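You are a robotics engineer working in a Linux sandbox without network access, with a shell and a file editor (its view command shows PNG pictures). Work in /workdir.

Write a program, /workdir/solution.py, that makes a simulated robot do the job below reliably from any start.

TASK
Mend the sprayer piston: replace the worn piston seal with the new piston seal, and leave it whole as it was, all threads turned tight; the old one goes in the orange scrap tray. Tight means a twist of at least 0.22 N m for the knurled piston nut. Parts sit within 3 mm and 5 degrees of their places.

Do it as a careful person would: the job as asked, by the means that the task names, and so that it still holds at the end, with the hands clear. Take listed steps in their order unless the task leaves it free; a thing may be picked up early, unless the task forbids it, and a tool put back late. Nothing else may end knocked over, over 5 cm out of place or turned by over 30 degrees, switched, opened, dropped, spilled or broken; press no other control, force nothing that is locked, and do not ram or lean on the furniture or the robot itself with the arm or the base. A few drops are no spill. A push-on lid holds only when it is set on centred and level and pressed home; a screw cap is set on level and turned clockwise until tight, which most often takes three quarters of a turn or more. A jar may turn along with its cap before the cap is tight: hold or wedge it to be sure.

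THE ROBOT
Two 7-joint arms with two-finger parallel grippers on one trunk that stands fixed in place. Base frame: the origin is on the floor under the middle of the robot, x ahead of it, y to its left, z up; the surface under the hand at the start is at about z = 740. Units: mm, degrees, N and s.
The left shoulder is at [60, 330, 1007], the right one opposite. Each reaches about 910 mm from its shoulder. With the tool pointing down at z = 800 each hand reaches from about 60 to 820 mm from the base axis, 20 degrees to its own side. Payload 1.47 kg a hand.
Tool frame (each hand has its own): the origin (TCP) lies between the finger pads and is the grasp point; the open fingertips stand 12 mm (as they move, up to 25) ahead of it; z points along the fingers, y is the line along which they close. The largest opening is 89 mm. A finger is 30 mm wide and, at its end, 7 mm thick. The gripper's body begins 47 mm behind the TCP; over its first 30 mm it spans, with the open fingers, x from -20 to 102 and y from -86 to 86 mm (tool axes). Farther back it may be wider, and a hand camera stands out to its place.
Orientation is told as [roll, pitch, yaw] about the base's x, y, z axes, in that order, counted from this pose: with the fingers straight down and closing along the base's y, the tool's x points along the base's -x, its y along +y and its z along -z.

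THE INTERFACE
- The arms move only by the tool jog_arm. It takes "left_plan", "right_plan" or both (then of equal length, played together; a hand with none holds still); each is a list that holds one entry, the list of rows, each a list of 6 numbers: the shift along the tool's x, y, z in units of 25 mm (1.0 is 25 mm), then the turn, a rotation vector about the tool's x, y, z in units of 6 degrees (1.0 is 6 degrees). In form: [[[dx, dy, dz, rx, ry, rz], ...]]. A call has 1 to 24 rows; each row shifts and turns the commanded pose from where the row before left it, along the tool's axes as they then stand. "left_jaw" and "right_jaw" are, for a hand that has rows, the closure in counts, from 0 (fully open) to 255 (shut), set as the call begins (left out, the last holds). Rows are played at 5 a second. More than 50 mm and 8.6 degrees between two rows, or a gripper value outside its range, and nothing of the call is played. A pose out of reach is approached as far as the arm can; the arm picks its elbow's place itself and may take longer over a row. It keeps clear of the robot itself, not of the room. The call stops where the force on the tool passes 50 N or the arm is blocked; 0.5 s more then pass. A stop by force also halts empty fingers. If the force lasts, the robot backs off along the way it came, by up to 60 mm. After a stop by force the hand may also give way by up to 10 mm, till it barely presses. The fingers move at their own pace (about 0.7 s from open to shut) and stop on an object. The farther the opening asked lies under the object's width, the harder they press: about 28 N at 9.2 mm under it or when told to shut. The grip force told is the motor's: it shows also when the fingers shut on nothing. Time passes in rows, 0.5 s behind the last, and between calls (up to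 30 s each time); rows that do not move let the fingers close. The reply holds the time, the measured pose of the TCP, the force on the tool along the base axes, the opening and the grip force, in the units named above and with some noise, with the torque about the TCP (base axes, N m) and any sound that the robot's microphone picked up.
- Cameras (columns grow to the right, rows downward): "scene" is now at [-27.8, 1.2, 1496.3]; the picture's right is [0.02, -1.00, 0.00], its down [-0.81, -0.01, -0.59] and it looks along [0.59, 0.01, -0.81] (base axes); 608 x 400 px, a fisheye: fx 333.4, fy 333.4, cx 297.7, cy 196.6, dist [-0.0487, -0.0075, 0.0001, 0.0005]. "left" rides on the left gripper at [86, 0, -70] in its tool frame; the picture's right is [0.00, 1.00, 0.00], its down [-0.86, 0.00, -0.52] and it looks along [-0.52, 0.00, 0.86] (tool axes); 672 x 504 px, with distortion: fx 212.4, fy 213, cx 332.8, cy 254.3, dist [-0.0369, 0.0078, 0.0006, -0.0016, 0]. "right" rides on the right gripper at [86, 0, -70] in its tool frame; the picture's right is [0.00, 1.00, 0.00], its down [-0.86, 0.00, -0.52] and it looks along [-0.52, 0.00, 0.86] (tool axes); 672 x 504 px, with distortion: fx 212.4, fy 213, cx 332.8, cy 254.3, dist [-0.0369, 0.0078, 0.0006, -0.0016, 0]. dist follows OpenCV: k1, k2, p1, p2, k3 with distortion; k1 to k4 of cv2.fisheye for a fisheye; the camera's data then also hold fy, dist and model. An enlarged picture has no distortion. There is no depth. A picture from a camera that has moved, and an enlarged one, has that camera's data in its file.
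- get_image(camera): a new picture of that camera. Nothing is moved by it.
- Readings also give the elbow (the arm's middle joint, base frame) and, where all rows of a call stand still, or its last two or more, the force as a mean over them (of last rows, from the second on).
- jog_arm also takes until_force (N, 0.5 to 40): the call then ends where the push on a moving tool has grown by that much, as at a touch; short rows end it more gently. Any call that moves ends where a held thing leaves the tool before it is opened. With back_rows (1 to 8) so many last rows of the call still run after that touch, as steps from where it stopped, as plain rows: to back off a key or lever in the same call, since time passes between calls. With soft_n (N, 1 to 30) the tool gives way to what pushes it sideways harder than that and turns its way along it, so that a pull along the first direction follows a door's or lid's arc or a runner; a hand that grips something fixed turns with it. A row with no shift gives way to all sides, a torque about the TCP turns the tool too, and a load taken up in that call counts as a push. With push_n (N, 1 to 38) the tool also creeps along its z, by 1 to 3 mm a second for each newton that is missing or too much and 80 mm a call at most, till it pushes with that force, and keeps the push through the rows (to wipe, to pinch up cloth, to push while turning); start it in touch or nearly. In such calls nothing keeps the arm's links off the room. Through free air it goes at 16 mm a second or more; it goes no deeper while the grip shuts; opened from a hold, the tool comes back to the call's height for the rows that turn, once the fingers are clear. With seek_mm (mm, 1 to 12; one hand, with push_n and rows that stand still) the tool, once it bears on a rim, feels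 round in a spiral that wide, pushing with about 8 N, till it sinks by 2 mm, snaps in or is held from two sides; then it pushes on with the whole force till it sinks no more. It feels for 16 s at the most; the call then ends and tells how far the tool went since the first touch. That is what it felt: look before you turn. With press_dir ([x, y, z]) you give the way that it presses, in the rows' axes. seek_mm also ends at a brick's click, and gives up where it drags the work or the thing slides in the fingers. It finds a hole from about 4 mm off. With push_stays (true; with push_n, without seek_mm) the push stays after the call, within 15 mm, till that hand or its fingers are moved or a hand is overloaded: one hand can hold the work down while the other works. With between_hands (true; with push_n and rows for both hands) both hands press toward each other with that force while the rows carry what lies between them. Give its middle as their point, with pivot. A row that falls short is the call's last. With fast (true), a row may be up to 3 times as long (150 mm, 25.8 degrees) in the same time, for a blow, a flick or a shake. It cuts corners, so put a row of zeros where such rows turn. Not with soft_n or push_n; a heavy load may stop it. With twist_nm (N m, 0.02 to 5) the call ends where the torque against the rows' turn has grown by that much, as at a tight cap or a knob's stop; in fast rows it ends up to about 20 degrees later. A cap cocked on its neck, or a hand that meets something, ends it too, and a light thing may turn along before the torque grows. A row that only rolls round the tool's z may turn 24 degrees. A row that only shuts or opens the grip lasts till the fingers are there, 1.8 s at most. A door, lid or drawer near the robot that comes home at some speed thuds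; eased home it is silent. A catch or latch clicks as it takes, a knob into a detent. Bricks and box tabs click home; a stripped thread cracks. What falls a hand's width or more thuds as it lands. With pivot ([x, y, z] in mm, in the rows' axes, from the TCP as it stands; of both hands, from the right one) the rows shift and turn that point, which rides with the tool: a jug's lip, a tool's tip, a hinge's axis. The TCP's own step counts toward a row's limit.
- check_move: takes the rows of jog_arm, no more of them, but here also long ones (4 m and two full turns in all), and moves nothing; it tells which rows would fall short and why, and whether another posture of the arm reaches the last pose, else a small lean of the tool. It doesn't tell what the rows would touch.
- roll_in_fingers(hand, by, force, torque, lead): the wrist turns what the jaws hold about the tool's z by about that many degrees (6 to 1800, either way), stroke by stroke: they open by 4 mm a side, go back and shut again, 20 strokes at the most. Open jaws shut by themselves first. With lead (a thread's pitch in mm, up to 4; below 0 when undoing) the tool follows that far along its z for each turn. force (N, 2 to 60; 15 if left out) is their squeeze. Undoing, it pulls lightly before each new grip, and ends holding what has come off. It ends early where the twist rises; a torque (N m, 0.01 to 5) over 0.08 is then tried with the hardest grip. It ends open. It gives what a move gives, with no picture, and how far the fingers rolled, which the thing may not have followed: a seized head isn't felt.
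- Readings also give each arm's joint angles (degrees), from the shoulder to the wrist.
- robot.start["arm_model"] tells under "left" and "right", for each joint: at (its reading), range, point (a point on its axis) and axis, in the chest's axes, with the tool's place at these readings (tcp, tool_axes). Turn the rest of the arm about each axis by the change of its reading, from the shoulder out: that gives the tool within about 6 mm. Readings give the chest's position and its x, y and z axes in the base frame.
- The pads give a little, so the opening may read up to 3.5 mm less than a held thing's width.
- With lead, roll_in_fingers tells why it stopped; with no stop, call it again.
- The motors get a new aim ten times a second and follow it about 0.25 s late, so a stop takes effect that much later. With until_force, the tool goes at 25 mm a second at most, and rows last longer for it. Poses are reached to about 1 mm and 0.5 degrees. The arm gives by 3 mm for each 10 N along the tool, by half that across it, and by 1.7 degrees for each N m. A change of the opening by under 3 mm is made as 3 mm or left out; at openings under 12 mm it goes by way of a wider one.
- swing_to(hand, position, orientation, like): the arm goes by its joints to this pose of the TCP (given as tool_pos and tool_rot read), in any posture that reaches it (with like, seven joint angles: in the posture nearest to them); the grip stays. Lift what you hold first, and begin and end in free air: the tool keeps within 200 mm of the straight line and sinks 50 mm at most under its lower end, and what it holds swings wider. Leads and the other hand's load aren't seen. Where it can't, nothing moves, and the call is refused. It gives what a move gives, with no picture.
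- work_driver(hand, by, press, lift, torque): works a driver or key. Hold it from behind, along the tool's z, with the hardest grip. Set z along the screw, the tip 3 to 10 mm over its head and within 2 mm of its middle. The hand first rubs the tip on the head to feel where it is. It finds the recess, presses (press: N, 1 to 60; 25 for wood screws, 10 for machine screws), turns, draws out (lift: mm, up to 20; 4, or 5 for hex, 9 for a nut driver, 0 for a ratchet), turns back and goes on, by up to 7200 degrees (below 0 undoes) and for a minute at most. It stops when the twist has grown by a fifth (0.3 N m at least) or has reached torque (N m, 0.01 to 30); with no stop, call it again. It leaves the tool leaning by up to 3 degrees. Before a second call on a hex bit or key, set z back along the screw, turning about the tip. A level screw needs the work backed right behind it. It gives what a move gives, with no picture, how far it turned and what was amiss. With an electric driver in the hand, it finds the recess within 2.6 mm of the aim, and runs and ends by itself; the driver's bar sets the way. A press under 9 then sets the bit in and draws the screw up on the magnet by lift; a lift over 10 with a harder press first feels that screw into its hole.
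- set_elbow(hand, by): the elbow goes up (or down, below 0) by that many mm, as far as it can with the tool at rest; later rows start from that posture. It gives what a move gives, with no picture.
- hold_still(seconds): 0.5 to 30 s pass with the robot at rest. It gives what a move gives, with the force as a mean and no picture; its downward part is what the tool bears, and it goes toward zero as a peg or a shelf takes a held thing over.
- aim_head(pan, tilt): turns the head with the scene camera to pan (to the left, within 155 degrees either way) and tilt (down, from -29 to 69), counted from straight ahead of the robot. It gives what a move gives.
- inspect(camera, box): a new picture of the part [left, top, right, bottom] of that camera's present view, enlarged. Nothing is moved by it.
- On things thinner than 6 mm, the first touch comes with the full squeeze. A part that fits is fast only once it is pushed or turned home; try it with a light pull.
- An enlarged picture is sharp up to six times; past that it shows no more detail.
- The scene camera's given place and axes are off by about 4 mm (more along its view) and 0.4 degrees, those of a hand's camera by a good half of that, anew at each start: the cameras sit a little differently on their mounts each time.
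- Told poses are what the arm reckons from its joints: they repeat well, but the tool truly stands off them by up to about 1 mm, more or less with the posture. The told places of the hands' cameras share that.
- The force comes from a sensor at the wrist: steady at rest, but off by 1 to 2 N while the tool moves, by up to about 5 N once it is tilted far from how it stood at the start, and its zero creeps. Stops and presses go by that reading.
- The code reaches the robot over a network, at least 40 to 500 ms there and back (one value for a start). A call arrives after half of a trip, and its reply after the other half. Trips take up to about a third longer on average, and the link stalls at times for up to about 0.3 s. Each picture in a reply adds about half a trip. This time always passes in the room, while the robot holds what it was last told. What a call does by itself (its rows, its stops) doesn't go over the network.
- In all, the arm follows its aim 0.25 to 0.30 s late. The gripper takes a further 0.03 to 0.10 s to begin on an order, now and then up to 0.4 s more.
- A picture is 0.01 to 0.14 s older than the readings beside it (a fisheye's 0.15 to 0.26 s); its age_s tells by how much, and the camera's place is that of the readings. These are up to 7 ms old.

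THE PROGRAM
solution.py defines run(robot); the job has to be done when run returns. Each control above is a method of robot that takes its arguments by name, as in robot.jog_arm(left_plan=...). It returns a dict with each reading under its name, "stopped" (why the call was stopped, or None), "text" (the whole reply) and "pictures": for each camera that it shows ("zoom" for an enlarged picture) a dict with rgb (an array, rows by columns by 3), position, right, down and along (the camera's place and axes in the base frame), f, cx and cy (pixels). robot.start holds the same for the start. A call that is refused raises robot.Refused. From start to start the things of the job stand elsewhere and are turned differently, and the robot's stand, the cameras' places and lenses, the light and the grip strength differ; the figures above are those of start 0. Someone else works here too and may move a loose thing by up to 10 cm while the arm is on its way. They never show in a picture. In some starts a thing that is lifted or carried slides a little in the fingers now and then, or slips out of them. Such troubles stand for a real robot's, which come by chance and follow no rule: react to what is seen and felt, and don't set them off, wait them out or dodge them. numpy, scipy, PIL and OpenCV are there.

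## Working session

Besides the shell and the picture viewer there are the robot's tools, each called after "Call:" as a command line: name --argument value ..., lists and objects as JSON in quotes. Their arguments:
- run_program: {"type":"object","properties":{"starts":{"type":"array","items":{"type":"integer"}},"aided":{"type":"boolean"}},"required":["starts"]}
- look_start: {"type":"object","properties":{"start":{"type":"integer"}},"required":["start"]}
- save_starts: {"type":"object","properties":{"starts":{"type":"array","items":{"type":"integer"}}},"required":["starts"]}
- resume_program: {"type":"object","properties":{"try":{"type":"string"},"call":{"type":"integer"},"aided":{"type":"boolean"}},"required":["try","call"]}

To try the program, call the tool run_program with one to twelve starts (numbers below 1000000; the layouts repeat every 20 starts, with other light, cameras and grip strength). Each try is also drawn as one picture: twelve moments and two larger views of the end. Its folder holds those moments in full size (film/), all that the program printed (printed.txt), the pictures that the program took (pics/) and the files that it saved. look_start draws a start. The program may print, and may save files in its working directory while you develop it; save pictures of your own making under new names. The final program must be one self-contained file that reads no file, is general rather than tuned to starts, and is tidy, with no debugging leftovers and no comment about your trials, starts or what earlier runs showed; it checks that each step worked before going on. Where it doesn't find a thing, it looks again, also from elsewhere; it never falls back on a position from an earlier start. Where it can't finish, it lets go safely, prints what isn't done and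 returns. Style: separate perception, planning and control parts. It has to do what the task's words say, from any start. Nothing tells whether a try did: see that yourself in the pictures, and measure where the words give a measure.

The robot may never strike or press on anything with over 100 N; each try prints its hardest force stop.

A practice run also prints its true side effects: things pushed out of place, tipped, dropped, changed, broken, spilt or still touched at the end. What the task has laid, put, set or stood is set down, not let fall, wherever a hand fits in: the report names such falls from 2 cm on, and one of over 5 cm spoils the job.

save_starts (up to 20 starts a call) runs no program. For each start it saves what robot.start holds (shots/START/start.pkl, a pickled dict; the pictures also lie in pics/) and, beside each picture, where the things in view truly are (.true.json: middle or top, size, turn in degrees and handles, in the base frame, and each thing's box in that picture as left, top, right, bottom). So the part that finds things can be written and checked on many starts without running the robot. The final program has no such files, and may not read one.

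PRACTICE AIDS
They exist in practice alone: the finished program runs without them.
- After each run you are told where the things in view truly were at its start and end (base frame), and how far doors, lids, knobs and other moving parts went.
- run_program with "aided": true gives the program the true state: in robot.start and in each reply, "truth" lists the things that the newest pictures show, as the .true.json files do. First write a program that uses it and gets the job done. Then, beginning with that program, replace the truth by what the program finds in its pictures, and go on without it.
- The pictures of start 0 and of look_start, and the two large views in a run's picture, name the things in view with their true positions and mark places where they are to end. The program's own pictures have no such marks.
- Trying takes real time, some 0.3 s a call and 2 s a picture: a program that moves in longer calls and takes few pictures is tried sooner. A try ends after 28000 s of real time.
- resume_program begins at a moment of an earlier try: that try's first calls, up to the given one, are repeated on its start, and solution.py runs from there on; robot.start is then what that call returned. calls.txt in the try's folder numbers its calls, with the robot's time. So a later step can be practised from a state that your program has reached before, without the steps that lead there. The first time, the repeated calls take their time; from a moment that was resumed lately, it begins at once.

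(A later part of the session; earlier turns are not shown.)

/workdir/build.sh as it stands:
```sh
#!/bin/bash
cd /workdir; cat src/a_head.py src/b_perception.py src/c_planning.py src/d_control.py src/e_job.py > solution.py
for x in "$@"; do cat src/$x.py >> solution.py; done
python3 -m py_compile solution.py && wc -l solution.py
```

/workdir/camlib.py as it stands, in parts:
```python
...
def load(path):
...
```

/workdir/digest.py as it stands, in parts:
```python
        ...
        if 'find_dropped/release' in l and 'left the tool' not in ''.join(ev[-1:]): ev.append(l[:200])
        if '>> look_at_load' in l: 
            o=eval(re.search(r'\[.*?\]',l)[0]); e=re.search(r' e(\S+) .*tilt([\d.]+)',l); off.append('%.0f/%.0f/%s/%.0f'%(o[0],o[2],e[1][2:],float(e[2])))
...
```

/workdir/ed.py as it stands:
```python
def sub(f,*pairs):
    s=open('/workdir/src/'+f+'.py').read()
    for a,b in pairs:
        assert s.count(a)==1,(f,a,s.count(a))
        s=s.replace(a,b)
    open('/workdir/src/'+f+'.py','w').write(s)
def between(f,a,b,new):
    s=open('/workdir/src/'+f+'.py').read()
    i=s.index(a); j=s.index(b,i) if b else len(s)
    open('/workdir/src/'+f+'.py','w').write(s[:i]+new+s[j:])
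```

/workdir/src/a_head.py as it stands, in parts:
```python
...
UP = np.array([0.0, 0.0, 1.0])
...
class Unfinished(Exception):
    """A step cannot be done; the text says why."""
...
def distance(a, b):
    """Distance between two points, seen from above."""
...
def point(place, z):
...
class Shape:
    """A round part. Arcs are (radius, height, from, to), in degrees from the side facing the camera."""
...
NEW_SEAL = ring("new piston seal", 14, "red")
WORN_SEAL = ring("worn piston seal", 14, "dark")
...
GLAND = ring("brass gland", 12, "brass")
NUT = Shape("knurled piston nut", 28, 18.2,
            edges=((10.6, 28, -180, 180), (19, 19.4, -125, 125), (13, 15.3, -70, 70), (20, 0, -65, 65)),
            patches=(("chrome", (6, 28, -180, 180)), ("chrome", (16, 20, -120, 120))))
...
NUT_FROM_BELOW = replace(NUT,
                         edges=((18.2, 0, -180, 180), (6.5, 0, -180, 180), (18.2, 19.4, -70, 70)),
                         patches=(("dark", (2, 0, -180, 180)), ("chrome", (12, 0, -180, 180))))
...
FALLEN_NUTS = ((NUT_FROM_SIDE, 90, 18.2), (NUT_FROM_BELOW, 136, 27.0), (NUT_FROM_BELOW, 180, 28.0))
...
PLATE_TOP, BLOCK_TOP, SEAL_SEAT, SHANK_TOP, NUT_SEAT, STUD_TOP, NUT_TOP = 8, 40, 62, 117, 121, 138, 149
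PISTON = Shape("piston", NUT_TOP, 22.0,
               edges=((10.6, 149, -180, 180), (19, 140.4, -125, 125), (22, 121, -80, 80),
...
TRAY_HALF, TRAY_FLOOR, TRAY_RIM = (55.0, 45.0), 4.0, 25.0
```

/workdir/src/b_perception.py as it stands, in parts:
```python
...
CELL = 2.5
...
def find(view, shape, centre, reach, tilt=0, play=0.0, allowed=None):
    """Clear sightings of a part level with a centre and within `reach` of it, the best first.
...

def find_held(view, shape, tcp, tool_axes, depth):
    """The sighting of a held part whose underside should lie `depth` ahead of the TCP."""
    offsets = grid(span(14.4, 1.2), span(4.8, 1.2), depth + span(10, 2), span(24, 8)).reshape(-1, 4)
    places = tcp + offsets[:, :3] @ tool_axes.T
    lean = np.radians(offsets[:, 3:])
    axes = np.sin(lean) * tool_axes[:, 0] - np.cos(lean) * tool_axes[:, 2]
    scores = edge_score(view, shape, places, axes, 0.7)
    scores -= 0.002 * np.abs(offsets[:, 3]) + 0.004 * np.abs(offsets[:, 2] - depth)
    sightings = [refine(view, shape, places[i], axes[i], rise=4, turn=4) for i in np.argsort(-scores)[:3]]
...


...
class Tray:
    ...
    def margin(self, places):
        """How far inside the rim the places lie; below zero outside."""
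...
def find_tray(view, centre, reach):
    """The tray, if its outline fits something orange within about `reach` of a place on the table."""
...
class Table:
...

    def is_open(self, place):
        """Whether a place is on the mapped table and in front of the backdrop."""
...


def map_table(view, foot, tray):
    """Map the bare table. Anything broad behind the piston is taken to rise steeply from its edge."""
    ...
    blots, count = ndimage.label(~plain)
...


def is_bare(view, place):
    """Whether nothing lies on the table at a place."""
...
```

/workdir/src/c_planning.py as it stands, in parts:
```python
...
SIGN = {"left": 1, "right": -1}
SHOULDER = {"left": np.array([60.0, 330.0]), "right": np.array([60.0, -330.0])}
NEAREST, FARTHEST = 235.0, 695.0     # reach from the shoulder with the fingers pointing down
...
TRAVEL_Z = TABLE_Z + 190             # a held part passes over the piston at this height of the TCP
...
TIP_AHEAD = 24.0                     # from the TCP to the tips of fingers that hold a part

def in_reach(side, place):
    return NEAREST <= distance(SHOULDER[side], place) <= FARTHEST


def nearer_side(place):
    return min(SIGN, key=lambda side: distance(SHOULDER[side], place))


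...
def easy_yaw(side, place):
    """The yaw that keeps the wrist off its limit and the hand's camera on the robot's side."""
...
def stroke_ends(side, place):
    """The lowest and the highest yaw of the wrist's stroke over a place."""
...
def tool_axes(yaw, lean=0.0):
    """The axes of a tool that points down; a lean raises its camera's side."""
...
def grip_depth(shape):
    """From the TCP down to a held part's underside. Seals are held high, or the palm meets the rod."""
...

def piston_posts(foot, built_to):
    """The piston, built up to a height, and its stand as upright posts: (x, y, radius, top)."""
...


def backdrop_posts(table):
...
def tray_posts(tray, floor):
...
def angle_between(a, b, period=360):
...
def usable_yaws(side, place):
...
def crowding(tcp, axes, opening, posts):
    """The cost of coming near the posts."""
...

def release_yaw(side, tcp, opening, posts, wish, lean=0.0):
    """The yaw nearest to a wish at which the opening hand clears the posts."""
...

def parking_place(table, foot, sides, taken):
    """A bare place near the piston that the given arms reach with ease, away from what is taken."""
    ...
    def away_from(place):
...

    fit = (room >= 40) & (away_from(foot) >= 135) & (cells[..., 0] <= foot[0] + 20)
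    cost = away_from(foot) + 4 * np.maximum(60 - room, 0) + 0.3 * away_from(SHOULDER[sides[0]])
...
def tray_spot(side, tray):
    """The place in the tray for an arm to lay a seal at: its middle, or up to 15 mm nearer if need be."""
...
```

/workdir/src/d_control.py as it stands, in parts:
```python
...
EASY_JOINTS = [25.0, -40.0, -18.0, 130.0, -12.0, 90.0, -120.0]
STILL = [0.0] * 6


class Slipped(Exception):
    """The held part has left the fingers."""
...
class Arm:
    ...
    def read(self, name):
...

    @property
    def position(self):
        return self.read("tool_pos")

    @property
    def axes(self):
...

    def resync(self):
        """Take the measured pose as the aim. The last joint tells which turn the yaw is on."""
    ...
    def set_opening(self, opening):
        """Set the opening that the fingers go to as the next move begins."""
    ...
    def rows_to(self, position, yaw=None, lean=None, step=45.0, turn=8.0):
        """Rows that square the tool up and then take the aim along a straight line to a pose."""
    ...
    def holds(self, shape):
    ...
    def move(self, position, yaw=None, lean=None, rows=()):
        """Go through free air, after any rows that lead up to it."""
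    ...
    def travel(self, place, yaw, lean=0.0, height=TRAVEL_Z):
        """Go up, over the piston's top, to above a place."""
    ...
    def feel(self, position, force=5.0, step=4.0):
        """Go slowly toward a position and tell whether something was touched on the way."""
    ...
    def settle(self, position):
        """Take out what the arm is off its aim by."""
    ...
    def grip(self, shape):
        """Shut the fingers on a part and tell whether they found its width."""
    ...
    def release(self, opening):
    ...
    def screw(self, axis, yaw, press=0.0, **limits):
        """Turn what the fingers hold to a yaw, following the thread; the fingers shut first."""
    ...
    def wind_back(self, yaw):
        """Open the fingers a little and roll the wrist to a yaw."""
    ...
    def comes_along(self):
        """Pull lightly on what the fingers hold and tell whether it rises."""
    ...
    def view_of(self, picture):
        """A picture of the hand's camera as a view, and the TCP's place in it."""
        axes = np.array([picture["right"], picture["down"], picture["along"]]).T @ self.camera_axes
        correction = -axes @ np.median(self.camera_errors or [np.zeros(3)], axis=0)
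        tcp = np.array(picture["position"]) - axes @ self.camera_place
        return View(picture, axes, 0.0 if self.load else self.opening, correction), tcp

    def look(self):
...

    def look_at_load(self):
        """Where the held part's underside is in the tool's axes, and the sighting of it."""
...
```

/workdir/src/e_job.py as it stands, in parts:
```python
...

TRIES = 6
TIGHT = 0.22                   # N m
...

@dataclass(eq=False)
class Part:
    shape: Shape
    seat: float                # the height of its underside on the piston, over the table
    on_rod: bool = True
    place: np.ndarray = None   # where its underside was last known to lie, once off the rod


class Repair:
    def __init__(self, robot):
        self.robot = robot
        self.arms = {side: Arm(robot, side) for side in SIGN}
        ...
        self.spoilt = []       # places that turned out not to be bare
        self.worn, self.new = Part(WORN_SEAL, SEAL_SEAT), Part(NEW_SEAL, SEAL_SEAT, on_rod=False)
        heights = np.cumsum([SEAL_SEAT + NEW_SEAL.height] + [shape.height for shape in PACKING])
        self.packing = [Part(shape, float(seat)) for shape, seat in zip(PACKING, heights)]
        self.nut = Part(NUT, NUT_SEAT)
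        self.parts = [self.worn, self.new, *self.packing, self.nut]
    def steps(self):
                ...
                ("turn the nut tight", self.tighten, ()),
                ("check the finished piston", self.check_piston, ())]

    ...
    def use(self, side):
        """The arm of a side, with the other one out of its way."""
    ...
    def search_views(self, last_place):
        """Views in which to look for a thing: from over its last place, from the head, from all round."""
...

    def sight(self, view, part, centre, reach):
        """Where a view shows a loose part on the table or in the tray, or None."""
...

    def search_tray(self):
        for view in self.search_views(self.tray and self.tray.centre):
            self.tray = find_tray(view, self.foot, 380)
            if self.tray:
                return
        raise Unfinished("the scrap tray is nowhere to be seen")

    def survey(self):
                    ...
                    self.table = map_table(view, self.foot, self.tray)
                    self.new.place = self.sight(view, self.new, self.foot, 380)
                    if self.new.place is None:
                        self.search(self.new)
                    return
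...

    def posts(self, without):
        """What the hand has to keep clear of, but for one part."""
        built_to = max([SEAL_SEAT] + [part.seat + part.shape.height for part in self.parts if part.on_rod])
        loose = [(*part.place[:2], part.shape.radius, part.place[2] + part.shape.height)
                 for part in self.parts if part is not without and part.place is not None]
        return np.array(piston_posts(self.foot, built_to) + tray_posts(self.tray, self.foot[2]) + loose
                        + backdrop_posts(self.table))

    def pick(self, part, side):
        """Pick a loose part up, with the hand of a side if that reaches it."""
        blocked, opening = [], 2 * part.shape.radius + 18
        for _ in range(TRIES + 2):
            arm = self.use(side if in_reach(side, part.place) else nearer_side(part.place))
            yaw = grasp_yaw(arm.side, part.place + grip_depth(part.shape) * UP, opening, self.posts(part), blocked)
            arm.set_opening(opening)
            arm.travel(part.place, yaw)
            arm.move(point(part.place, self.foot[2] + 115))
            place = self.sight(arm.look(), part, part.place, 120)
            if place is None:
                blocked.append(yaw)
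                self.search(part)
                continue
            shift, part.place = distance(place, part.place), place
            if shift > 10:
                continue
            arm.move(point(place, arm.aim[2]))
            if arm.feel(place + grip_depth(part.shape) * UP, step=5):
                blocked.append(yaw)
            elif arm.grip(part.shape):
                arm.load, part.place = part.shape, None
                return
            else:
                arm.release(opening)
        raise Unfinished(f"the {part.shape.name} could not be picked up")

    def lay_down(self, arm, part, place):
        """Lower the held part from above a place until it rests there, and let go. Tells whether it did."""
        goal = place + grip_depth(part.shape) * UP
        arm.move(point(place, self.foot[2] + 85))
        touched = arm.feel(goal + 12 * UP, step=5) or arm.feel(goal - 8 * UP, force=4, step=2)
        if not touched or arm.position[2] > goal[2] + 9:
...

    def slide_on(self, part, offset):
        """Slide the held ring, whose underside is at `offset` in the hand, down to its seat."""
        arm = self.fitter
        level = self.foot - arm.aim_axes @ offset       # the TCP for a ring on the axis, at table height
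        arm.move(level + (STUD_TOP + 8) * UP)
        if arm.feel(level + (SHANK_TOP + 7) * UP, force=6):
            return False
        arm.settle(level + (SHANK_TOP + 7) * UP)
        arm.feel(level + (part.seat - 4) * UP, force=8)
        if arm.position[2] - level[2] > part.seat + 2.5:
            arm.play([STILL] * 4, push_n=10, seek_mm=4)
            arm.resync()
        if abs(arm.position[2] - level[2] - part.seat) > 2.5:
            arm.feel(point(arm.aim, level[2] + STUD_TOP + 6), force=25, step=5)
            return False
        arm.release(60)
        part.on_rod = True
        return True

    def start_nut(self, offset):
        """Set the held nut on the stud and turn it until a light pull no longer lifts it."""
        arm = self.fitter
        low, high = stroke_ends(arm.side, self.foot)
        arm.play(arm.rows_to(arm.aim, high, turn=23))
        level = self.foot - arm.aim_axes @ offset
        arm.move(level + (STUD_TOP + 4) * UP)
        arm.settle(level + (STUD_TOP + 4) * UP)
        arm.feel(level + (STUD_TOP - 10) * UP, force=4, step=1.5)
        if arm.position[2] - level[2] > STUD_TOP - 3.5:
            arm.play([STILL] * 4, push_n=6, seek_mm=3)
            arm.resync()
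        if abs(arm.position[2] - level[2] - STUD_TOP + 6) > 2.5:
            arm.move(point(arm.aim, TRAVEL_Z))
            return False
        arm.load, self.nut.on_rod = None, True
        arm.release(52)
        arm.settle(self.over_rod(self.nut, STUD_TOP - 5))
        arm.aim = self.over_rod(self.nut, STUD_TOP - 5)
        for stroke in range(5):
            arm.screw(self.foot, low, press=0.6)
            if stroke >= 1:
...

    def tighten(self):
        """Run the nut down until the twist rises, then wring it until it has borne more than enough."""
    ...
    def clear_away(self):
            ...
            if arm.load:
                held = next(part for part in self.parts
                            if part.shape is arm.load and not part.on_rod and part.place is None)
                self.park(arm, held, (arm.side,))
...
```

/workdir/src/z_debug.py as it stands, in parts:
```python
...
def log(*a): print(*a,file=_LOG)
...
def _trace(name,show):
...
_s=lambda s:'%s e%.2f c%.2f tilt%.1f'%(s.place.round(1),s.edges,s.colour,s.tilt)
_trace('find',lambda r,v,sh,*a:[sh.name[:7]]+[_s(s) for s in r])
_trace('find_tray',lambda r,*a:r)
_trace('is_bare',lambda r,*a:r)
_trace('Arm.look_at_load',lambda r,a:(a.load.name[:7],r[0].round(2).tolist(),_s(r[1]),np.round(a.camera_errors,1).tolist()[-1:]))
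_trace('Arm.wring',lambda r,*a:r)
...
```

View /workdir/v/a.png

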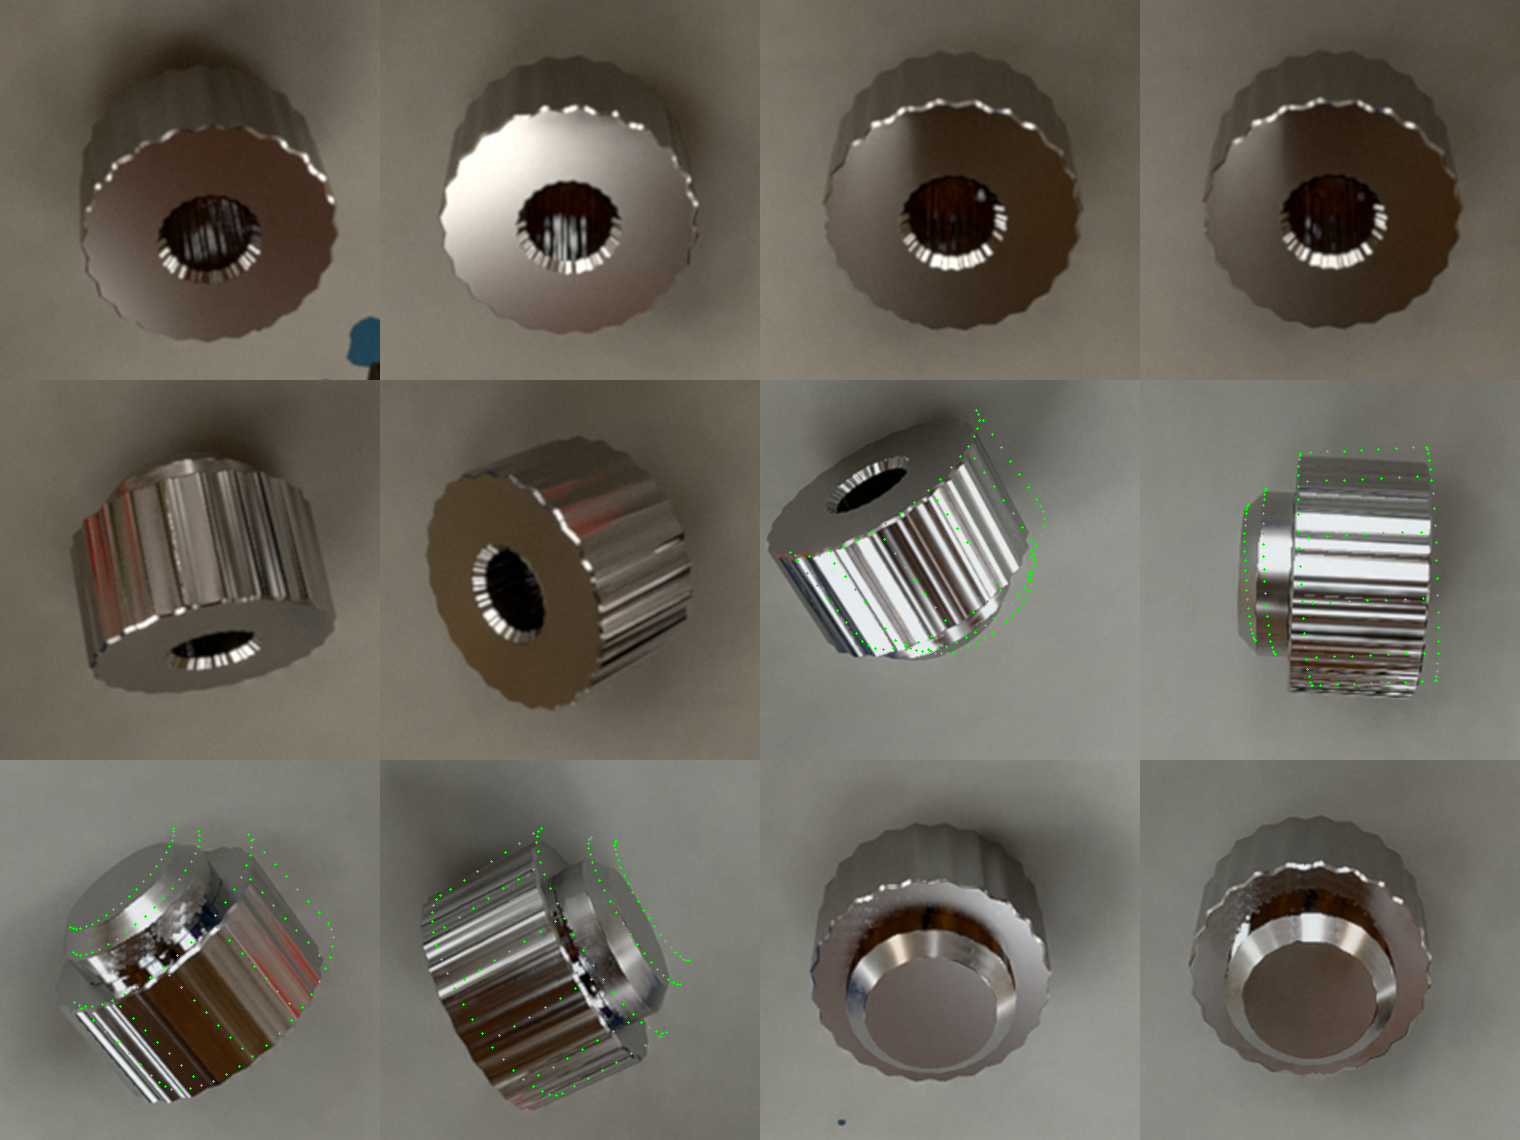

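```bash
cd /workdir && python3 - <<'EOF'
from ed import *
sub('a_head',('(6.5, 0, -180, 180)','(7, 0, -180, 180)'))
sub('b_perception',('''def find_held(''','''def find_loose(view, shape, centre, reach, allowed):
    """Sightings of a part that lies at the level of a centre. The nut may have fallen over at allowed places."""
    sightings = find(view, shape, centre, reach)
    if shape is NUT:
        for looks, tilt, height in FALLEN_NUTS:
            sightings += find(view, looks, centre + height * UP, reach, tilt, play=2, allowed=allowed)
    for sighting in sightings:
        sighting.place = sighting.place + (sighting.axis - UP) * shape.height / 2
    return sightings


def find_held('''))
between('b_perception','    def is_open(','def map_table','''    def at(self, layer, places):
        """The values of a layer at any places; beyond the map, those of its border."""
        index = np.round((places[..., :2] - self.cells[0, 0, :2]) / CELL).astype(int).clip(0, len(layer) - 1)
        return layer[index[..., 0], index[..., 1]]

    def is_open(self, place):
        """Whether a place is on the mapped table and in front of the backdrop."""
        return distance(self.at(self.cells, place), place) < CELL and self.at(self.backdrop, place) == 0


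''')

between('c_planning','def in_reach(','def nearer_side','''def in_reach(side, place, slack=0.0):
    return NEAREST - slack <= distance(SHOULDER[side], place) <= FARTHEST + slack


''')
sub('c_planning',('''def piston_posts(''','''def grip_point(shape, place, lean_axes=None):
    """Where the TCP is when the fingers hold a part that lies at a place."""
    along = -UP if lean_axes is None else lean_axes[:, 2]
    return place + shape.height / 2 * UP - (grip_depth(shape) - shape.height / 2) * along


def piston_posts('''))
between('c_planning','def release_yaw(','def parking_place','''def release_yaw(side, shape, place, posts, wish):
    """The yaw nearest to a wish at which the hand clears the posts as it sets a part down."""
    def cost(yaw):
        return 0.06 * abs(yaw - wish) + crowding(grip_point(shape, place), tool_axes(yaw), 2 * shape.radius + 14, posts)

    return min(usable_yaws(side, place), key=cost)


def top_yaw(axis):
    """The yaw at which the top of a fallen part points to the hand's camera; None if it lies on an end."""
    return np.degrees(np.arctan2(-axis[1], -axis[0])) if np.hypot(*axis[:2]) > 0.5 else None


def plan_grasp(side, shape, place, axis, opening, posts, blocked):
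    """The yaw and lean for taking a loose part across its axis.

    Close to the stand, the fingers may have to stop on its plate, or the hand to lean away from the piston."""
    def cost(yaw, lean, rise):
        axes = tool_axes(yaw, lean)
        total = 0.06 * abs(yaw - easy_yaw(side, place)) + 13 * (lean != 0) + 13 * (rise != 0)
        total += 15 * sum(angle_between(yaw, other, 180) < 30 for other in blocked)
        if top_yaw(axis) is not None:
            total += 4 * angle_between(yaw, top_yaw(axis), 180) + 40 * (angle_between(yaw, top_yaw(axis)) > 90)
        return total + crowding(grip_point(shape, place, axes) + rise * UP, axes, opening, posts)

    choices = [(yaw, lean, rise) for yaw in usable_yaws(side, place) for lean in (0, -15) for rise in (0, 10)]
    return min(choices, key=lambda choice: cost(*choice))[:2]


def leaning_yaw(side, place):
    """The yaw at which the hand can lean far while the arm keeps its posture."""
    return easy_yaw(side, place) + 65 * SIGN[side]


''')

between('d_control','    def look_at_load(',None,'''    def look_closely(self, box):
        return self.view_of(self.robot.inspect(camera=self.side, box=box)["pictures"]["zoom"])

    def look_at_load(self, play):
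        """Where the held part's underside is in the tool's axes, if it sits squarely and within `play` of its depth."""
        view, tcp = self.look_closely(LOAD_BOX)
        sighting = find_held(view, self.load, tcp, view.tool_axes, grip_depth(self.load))
        offset = (sighting.place - tcp) @ view.tool_axes
        square = -sighting.axis @ view.tool_axes[:, 2] > np.cos(np.radians(2.5))
        if sighting.edges > 0.6 and square and abs(offset[0]) < 9 and abs(offset[2] - grip_depth(self.load)) < play:
            return offset
        return None

    def note_camera_error(self, true_offset):
        """Learn how the camera sits from a held part whose place in the fingers is known."""
        offset = self.look_at_load(play=3)
        if offset is not None:
            self.camera_errors.append(offset - true_offset + self.camera_error)

''')
sub('d_control',('''STILL = [0.0] * 6
''','''STILL = [0.0] * 6
LOAD_BOX = [250, 205, 420, 375]      # where a hand's picture shows what it holds
BELOW_BOX = [250, 145, 420, 315]     # and what lies on the table below it
'''),
('correction = -axes @ np.median(self.camera_errors or [np.zeros(3)], axis=0)\n        tcp','tcp'),
('0.0 if self.load else self.opening, correction)','0.0 if self.load else self.opening, -axes @ self.camera_error)'),
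('''    def resync(self):''','''    @property
    def camera_error(self):
        return np.median(self.camera_errors or [np.zeros(3)], axis=0)

    def resync(self):'''))

between('e_job','@dataclass(eq=False)','class Repair','''@dataclass(eq=False)
class Part:
    shape: Shape
    seat: float                # the height of its underside on the whole piston, over the table
    level: float = None        # that height as it is now, while the part is on the rod
    place: np.ndarray = None   # where it was last known to lie, while it is neither on the rod nor held
    axis: tuple = (0.0, 0.0, 1.0)
    misses: tuple = ()         # places at which it seemed to lie and a closer look did not show it


''')
sub('e_job',('Part(WORN_SEAL, SEAL_SEAT), Part(NEW_SEAL, SEAL_SEAT, on_rod=False)','Part(WORN_SEAL, SEAL_SEAT, SEAL_SEAT), Part(NEW_SEAL, SEAL_SEAT)'),
('[Part(shape, float(seat)) for','[Part(shape, seat, seat) for'),
('Part(NUT, NUT_SEAT)','Part(NUT, NUT_SEAT, NUT_SEAT)'),
('TRIES = 6','TRIES = 10'),
('''("check the finished piston", self.check_piston, ())]''','''("check the finished piston", self.check_piston, ()),
                ("check that the worn seal is still in the tray", self.check_scrap, ())]'''),
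('''                    self.new.place = self.sight(view, self.new, self.foot, 380)
                    if self.new.place is None:
''','''                    if not self.locate(view, self.new, self.foot, 380):
'''))
between('e_job','    def sight(','    def search_tray','''    def was_clear(self, places):
        """Which places held nothing at first, but for the stand and the tray."""
        return (self.table.at(self.table.room, places) > 0) | (self.tray.margin(places) > -30) \\
            | (np.linalg.norm(places[..., :2] - self.foot[:2], axis=-1) < 110)

    def locate(self, view, part, centre, reach):
        """Note where and how a view shows a loose part on the table or in the tray. Tells whether it does."""
        def believable(place):
            others = [other.place for other in self.parts if other is not part and other.place is not None]
            return (distance(place, self.foot) > 35 and self.table.is_open(place)
                    and any(in_reach(side, place, slack=20) for side in SIGN)
                    and all(distance(place, other) > 20 for other in others)
                    and sum(distance(place, miss) < 20 for miss in part.misses) < 2)

        sightings = find_loose(view, part.shape, point(centre, self.foot[2]), reach, self.was_clear)
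        sightings = [s for s in sightings if self.tray.margin(s.place) <= 10]
        if self.tray.margin(centre) > -reach:
            floor = point(self.tray.centre, self.foot[2] + TRAY_FLOOR)
            in_tray = find_loose(view, part.shape, floor, 45, self.was_clear)
            sightings += [s for s in in_tray if self.tray.margin(s.place) > 10]
        best = max((s for s in sightings if believable(s.place)), key=lambda s: s.score, default=None)
        if best:
            part.place, part.axis = best.place, best.axis
        return best is not None

    def search(self, part):
        if not any(self.locate(view, part, self.foot, 380) for view in self.search_views(part.place)):
            raise Unfinished(f"the {part.shape.name} is nowhere to be seen within reach")

''')
between('e_job','    def posts(','    def slide_on(','''    def posts(self, without):
        """What the hand has to keep clear of, but for one part."""
        built_to = max([SEAL_SEAT] + [part.level + part.shape.height for part in self.parts if part.level])
        loose = [(*part.place[:2], part.shape.radius, part.place[2] + part.shape.height)
                 for part in self.parts if part is not without and part.place is not None]
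        return np.array(piston_posts(self.foot, built_to) + tray_posts(self.tray, self.foot[2]) + loose
                        + backdrop_posts(self.table))

    def approach(self, arm, part, blocked):
        """Bring the open hand over a loose part. Tells whether it still lies as the grasp was planned."""
        expected, opening = part.place, 2 * part.shape.radius + 18
        arm.set_opening(opening)
        arm.travel(expected, *plan_grasp(arm.side, part.shape, expected, part.axis, opening, self.posts(part), blocked))
        arm.move(point(grip_point(part.shape, expected, arm.aim_axes), self.foot[2] + 115))
        if not self.locate(arm.look(), part, expected, 120):
            blocked.append(arm.yaw)
            part.misses += (expected,)
            self.search(part)
            return False
        if distance(part.place, expected) > 12:
            return False
        if part is self.nut:
            self.locate(arm.look_closely(BELOW_BOX)[0], part, part.place, 15)
        return top_yaw(part.axis) is None or angle_between(arm.yaw, top_yaw(part.axis), 180) < 15

    def pick(self, part, side):
        """Pick a loose part up, right way up, with the hand of a side if that reaches it."""
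        blocked = []
        for _ in range(2 * TRIES):
            arm = self.use(side if in_reach(side, part.place) else nearer_side(part.place))
            if not self.approach(arm, part, blocked):
                continue
            goal, opening = grip_point(part.shape, part.place, arm.aim_axes), arm.opening
            arm.move(point(goal, arm.aim[2]))
            if arm.feel(goal, step=5):
                if arm.position[2] - TIP_AHEAD > self.foot[2] + PLATE_TOP + (6 if arm.lean else 2.5):
                    blocked.append(arm.yaw)
                    continue
                arm.move(arm.aim + 1.5 * UP)
            if not arm.grip(part.shape):
                blocked.append(arm.yaw)
                arm.release(opening)
                continue
            arm.load, part.place, part.misses = part.shape, None, ()
            if part.axis[2] > 0.7:
                return
            self.turn_up(arm, part, (side, arm.side))
            blocked = []
        raise Unfinished(f"the {part.shape.name} could not be picked up")

    def turn_up(self, arm, part, sides):
        """Set a part that had fallen over down nearer to upright, or else turned round for the next grasp."""
        top = part.axis @ arm.aim_axes
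        if top[0] > -0.4:
            self.park(arm, part, sides, lean=45)
        else:
            self.park(arm, part, sides, wish=easy_yaw(arm.side, self.foot))
            part.axis = arm.aim_axes @ top

    def lay_down(self, arm, part, place, lean=0.0):
        """Lower the held part from above a place until it rests there, and let go. Tells whether it did."""
        goal = grip_point(part.shape, place)
        if lean:
            arm.move(arm.aim, lean=lean)
        arm.move(point(place, self.foot[2] + 85))
        touched = arm.feel(goal + 12 * UP, step=5) or arm.feel(goal - 8 * UP, force=4, step=2)
        rests = touched and arm.position[2] < goal[2] + 9.5
        if rests:
            arm.release(2 * part.shape.radius + 12)
            part.place, part.axis = np.array(place), UP
        if lean:
            arm.travel(place, arm.yaw)
        return rests

    def park(self, arm, part, sides, lean=0.0, wish=None):
        """Set the held part down on bare table where the arms of `sides` reach it."""
        for _ in range(TRIES):
            taken = [(other.place, 85) for other in self.parts if other.place is not None]
            taken += [(self.foot, 180 if lean else 135), (self.tray.centre, 120)]
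            place = parking_place(self.table, self.foot, sides, taken + [(place, 50) for place in self.spoilt])
            yaw = release_yaw(arm.side, part.shape, place, self.posts(part), arm.yaw if wish is None else wish)
            arm.travel(place, leaning_yaw(arm.side, place) if lean else yaw)
            if is_bare(arm.look(), place) and self.lay_down(arm, part, place, lean):
                return
            self.spoilt.append(place)
        raise Unfinished(f"no bare place was found for the {part.shape.name}")

    def take(self, part, side):
        """Get a part into the hand of a side, by way of the table if only the other one reaches it."""
        for _ in range(TRIES):
            if self.arms[side].load:
                return self.arms[side]
            if self.active and self.active.load:
                self.park(self.active, part, (side, self.active.side))
            elif part.level:
                self.take_off(part)
            else:
                self.pick(part, side)
        raise Unfinished(f"the {side} hand cannot get hold of the {part.shape.name}")

    def carry(self, part, attempt):
        """Repeat an attempt at moving a part until it works, finding the part again if it slips out."""
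        for _ in range(TRIES):
            try:
                if attempt():
                    return
            except Slipped:
                self.find_dropped(part)
        raise Unfinished(f"the {part.shape.name} could not be put in its place")

    def find_dropped(self, part):
        below = point(self.active.position, self.foot[2])
        self.active.release(62)
        part.level = self.feel_on_rod(part) if distance(below, self.foot) < 100 else None
        if not part.level:
            part.place = below
            self.search(part)

    def feel_on_rod(self, part):
        """The level at which the fingers find a dropped part on the rod, seated or caught higher up, or None."""
        arm = self.use(self.fitter.side)
        arm.set_opening(62)
        arm.travel(self.foot, easy_yaw(arm.side, self.foot))
        levels = {NUT: [NUT_ON_STUD], GLAND: [part.seat]}.get(part.shape, [SHANK_TOP, part.seat])
        for level in levels:
            if arm.feel(self.over_rod(part, level), step=5):
                break
            found = arm.grip(part.shape)
            arm.release(62)
            if found:
                return level
        return None

    def set_aside(self, part):
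        def attempt():
            self.park(self.take(part, self.fitter.side), part, (self.fitter.side,))
            return True

        self.carry(part, attempt)

    def tray_side(self):
        for side in (self.fitter.side, nearer_side(self.tray.centre)):
            if in_reach(side, tray_spot(side, self.tray)):
                return side
        raise Unfinished("the scrap tray is out of reach")

    def scrap(self, part):
        def attempt():
            arm = self.take(part, self.tray_side())
            place = point(tray_spot(arm.side, self.tray), self.foot[2] + TRAY_FLOOR)
            arm.travel(place, release_yaw(arm.side, part.shape, place, self.posts(part), arm.yaw))
            tray = find_tray(arm.look(), point(place, self.foot[2]), 120)
            if tray is None:
                self.park(arm, part, (arm.side,))
                self.search_tray()
                return False
            self.tray = tray
            return distance(tray_spot(arm.side, tray), place) < 10 \\
                and self.lay_down(arm, part, place) and self.lies_in_tray(part)

        self.carry(part, attempt)

    def lies_in_tray(self, part):
        arm = self.use(self.tray_side())
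        place = point(tray_spot(arm.side, self.tray), self.foot[2])
        arm.set_opening(56)
        arm.travel(place, easy_yaw(arm.side, place))
        view = arm.look()
        self.tray = find_tray(view, place, 120) or self.tray
        if not self.locate(view, part, place, 120):
            self.search(part)
        return self.tray.margin(part.place) > 15

    def check_scrap(self):
        if not self.lies_in_tray(self.worn):
            self.scrap(self.worn)

    # --- Work on the piston --------------------------------------------------------------------

    def over_rod(self, part, level):
        """Where the TCP is when a part is held on the axis with its underside at a level."""
        return grip_point(part.shape, self.foot + level * UP)

    def take_off(self, part):
        """Lift the topmost part off the rod."""
        arm = self.use(self.fitter.side)
        low, high = stroke_ends(arm.side, self.foot)
        arm.set_opening(60)
        arm.travel(self.foot, low if part is self.nut else easy_yaw(arm.side, self.foot))
        if arm.feel(self.over_rod(part, part.level), step=5):
            raise Unfinished(f"the hand cannot get down to the {part.shape.name}")
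        arm.settle(self.over_rod(part, part.level))
        if not arm.grip(part.shape):
            raise Unfinished(f"the {part.shape.name} is not where it belongs on the rod")
        if part is self.nut:
            self.unscrew(low, high)
        offset = (self.foot + part.level * UP - arm.position) @ arm.axes
        arm.load = part.shape
        if arm.feel(self.over_rod(part, STUD_TOP + 6), force=25, step=5):
            arm.release(60)
            return
        seated, part.level = part.level == part.seat, None
        arm.move(point(self.foot, TRAVEL_Z))
        if seated and part is not self.nut:
            arm.note_camera_error(offset)

    def unscrew(self, low, high):
        """Turn the nut until it comes along with a light pull. It ends in the fingers."""
        arm = self.fitter
        arm.aim = self.over_rod(self.nut, self.nut.level)
        for _ in range(16):
            if not arm.screw(self.foot, high) or not arm.holds(NUT):
                raise Unfinished("the nut does not turn")
            if arm.aim[2] > self.over_rod(self.nut, NUT_ON_STUD - 2)[2] and arm.comes_along():
                self.nut.level = NUT_ON_STUD
                return
            arm.wind_back(low)
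        raise Unfinished("the nut does not come off")

    def fit(self, part):
        """Put a part on the rod. How it sits in the fingers is checked after the pick and again over the rod."""
        def attempt():
            arm = self.take(part, self.fitter.side)
            arm.move(point(arm.aim, max(arm.aim[2], self.foot[2] + 85)))
            offset, yaw = arm.look_at_load(play=3), easy_yaw(arm.side, self.foot)
            if offset is not None:
                arm.travel(self.foot - tool_axes(yaw) @ offset, yaw)
                offset = arm.look_at_load(play=7)
            if offset is None:
                self.park(arm, part, (arm.side,))
                return False
            return self.start_nut(offset) if part is self.nut else self.slide_on(part, offset)

        self.carry(part, attempt)

''')
between('e_job','    def slide_on(','    def tighten(','''    def slide_on(self, part, offset):
        """Slide the held ring, whose underside is at `offset` in the hand, down to its seat."""
        arm = self.fitter
        base = self.foot - arm.aim_axes @ offset        # the TCP for a ring on the axis, at table height
        play = 2.5 + max(grip_depth(part.shape) - offset[2] - 3, 0)     # fingers that reach past it stop early
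        arm.move(base + (STUD_TOP + 8) * UP)
        if arm.feel(base + (SHANK_TOP + 7) * UP, force=6):
            return False
        arm.settle(base + (SHANK_TOP + 7) * UP)
        arm.feel(base + (part.seat - 4) * UP, force=8)
        if arm.position[2] - base[2] > part.seat + play:
            arm.play([STILL] * 4, push_n=10, seek_mm=4)
            arm.resync()
        if not -2.5 < arm.position[2] - base[2] - part.seat < play:
            arm.feel(point(arm.aim, base[2] + STUD_TOP + 6), force=25, step=5)
            return False
        arm.release(60)
        part.level = part.seat
        return True

    def start_nut(self, offset):
        """Set the held nut on the stud and turn it until a light pull no longer lifts it."""
        arm = self.fitter
        base = self.foot - arm.aim_axes @ offset
        arm.move(base + (STUD_TOP + 4) * UP)
        arm.settle(base + (STUD_TOP + 4) * UP)
        arm.feel(base + (STUD_TOP - 10) * UP, force=4, step=1.5)
        if arm.position[2] - base[2] > NUT_ON_STUD + 1.5:
            arm.play([STILL] * 4, push_n=6, seek_mm=3)
            arm.resync()
        if abs(arm.position[2] - base[2] - NUT_ON_STUD + 1) > 2.5:
            arm.move(point(arm.aim, TRAVEL_Z))
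            return False
        arm.release(52)
        self.nut.level = NUT_ON_STUD
        low, high = stroke_ends(arm.side, self.foot)
        arm.wind_back(high)
        arm.settle(self.over_rod(self.nut, NUT_ON_STUD))
        arm.aim = self.over_rod(self.nut, NUT_ON_STUD)
        for stroke in range(5):
            arm.screw(self.foot, low, press=0.6)
            if stroke >= 1:
                if not arm.comes_along():
                    return True
                arm.play(arm.rows_to(self.over_rod(self.nut, NUT_ON_STUD - 1)))
            arm.wind_back(high)
        raise Unfinished("the nut does not take on the thread")

''')
sub('e_job',('''                held = next(part for part in self.parts
                            if part.shape is arm.load and not part.on_rod and part.place is None)''',
'''                held = next(part for part in self.parts[::-1] if part.shape is arm.load and part.place is None)'''))
sub('a_head',('''PISTON = Shape(''','''NUT_ON_STUD = STUD_TOP - 5     # the nut's underside as it rests on the stud, short of the thread
PISTON = Shape('''))
sub('c_planning',('fit = (room >= 40) & (away_from(foot) >= 135) & (cells','fit = (room >= 40) & (cells'))
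sub('z_debug',('''_trace('Arm.look_at_load',lambda r,a:(a.load.name[:7],r[0].round(2).tolist(),_s(r[1]),np.round(a.camera_errors,1).tolist()[-1:]))''',
'''_trace('find_held',lambda r,v,sh,tcp,ax,*a:(sh.name[:7],((r.place-tcp)@ax).round(2).tolist(),_s(r)))
_trace('Arm.look_at_load',lambda r,a,*b:(r is not None,np.round(a.camera_errors,1).tolist()[-1:]))
_trace('Repair.locate',lambda r,s,v,p,*a:(r,p.shape.name[:7],np.round(p.place,1).tolist() if r else '',np.round(p.axis,2).tolist()))
_trace('Repair.feel_on_rod',lambda r,*a:r)
_trace('plan_grasp',lambda r,*a:np.round(r).tolist())'''),
('''_trace('find',lambda r,v,sh,*a:[sh.name[:7]]+[_s(s) for s in r])''','''_trace('find',lambda r,v,sh,*a:[sh.name[:7]]+[_s(s) for s in r[:2]])'''))
EOF
sed -i 's/>> look_at_load/>> find_held/' digest.py; ./build.sh z_debug; grep -n "on_rod\b" src/e_job.py; awk 'length>120{print FILENAME": "FNR}' src/[a-e]_*.py
```

```text
1358 solution.py
275:        part.level = self.feel_on_rod(part) if distance(below, self.foot) < 100 else None
280:    def feel_on_rod(self, part):
```

```bash
cd /workdir && python3 - <<'EOF'
from ed import *
sub('e_job',('''                held = next(part for part in self.parts[::-1] if part.shape is arm.load and part.place is None)
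                self.park(arm, held, (arm.side,))''','''                self.park(arm, Part(arm.load, seat=0), (arm.side,))'''),
('''            self.tray = find_tray(view, self.foot, 380)
            if self.tray:
                return
''','''            tray = find_tray(view, self.foot, 380)
            if tray:
                self.tray = tray
                return
'''))
EOF
cat > src/z_fault.py <<'EOF'

# ---- practice only: leave parts in awkward places and let the recovery deal with them ----
_take=Repair.take; _count={}; _rng=[None]
def _faulty_take(self,part,side):
    arm=_take(self,part,side)
    if _rng[0] is None: _rng[0]=np.random.default_rng(int(abs(self.foot[0]*1000+self.foot[1]*77)))
    rng=_rng[0]; step=[f.name for f in _tb.extract_stack() if f.name in('set_aside','scrap','fit')][0]
    key=(id(part),step)
    if key in _count: return arm
    _count[key]=1
    kind='side' if part is self.nut and (step=='set_aside' or rng.random()<0.4) else rng.choice(['plate','rod','none'],p=[0.4,0.3,0.3])
    if kind=='none' or arm is not self.fitter: return arm
    log('FAULT',step,part.shape.name,kind)
    if kind=='side':
        taken=[(o.place,85) for o in self.parts if o.place is not None]+[(self.foot,rng.uniform(140,190)),(self.tray.centre,120)]
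        place=parking_place(self.table,self.foot,(arm.side,),taken)
        arm.travel(place,leaning_yaw(arm.side,place)+rng.uniform(0,15)); arm.move(arm.aim,lean=rng.uniform(61,66)); arm.move(place+85*UP)
        arm.feel(place+39*UP,step=5) or arm.feel(place+19*UP,force=4,step=2)
        arm.release(49); arm.travel(place,arm.yaw)
    elif kind=='rod':
        a=rng.uniform(0,6.28); d=rng.uniform(0,2.5 if part is self.nut else 5)
        off=arm.look_at_load(9); yaw=easy_yaw(arm.side,self.foot); off=np.zeros(3) if off is None else off
        arm.travel(self.foot-tool_axes(yaw)@off+d*np.array([np.cos(a),np.sin(a),0]),yaw); log('FAULT off',d)
        arm.release(62)
    else:
        a=rng.uniform(80,280); u=np.array([np.cos(np.radians(a)),np.sin(np.radians(a)),0])
        edge=min(40/max(abs(u[0]),1e-6),60/max(abs(u[1]),1e-6)); d=max(edge+rng.uniform(-10,22),52)
        place=self.foot+d*u; log('FAULT at',a,d)
        yaw=min(usable_yaws(arm.side,place),key=lambda y:angle_between(y+180,a))
        arm.travel(place+5*u,yaw,-15); arm.feel(place+5*u+50*UP,step=5)
        arm.release(2*part.shape.radius+10); arm.travel(place,yaw)
    raise Slipped
Repair.take=_faulty_take
EOF
./build.sh z_debug z_fault
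cat > faults.py <<'EOF'
import sys,glob,re
for d in sorted(glob.glob('runs/%s_*'%sys.argv[1])):
    print('==',d[5:],open(d+'/printed.txt').read().strip().replace('\n',' ')[-170:])
    L=open(d+'/log.txt').read().split('\n'); n=0; cur=None; out=[]
    for l in L:
        m=re.match(r'(\d+) ',l)
        if m: n=int(m[1])
        if l.startswith('FAULT') and l.split()[1] not in('at','off'): out.append('\n  %d %s:'%(n,' '.join(l.split()[1:3]+l.split()[-1:])))
        elif l.startswith('FAULT'): out.append('(%s)'%' '.join('%.0f'%float(x) for x in l.split()[2:]))
        elif '>> feel_on_rod' in l: out.append('rod=%s'%l.split()[-1])
        elif '>> locate' in l:
            r=eval(l.split('locate ')[1]); out.append('L%s'%('-' if not r[0] else '' if r[3][2]>0.99 else '%.0f'%__import__('math').degrees(__import__('math').acos(r[3][2]))))
        elif '>> plan_grasp' in l: out.append('g'+('/' if '-15.0]' in l else ''))
        elif 'pick/grip' in l: out.append('GRIP%s'%re.search(r' w (\d+)',l)[1])
        elif 'pick/feel' in l and 'stopped' in l: out.append('touch%.0f'%(eval(re.search(r'\[.*?\]',l)[0])[2]-764))
        elif '>> look_at_load (False' in l: out.append('badhold')
        elif 'lay_down/release' in l: out.append('laid')
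        elif 'left the tool' in l: out.append('SLIP')
        elif 'slide_on/release' in l or 'start_nut/release' in l: out.append('ON')
        elif 'out of reach' in l: out.append('REACH@%d'%n)
        elif 'is_bare False' in l: out.append('notbare')
    print(*out)
EOF
```

```text
1391 solution.py
```

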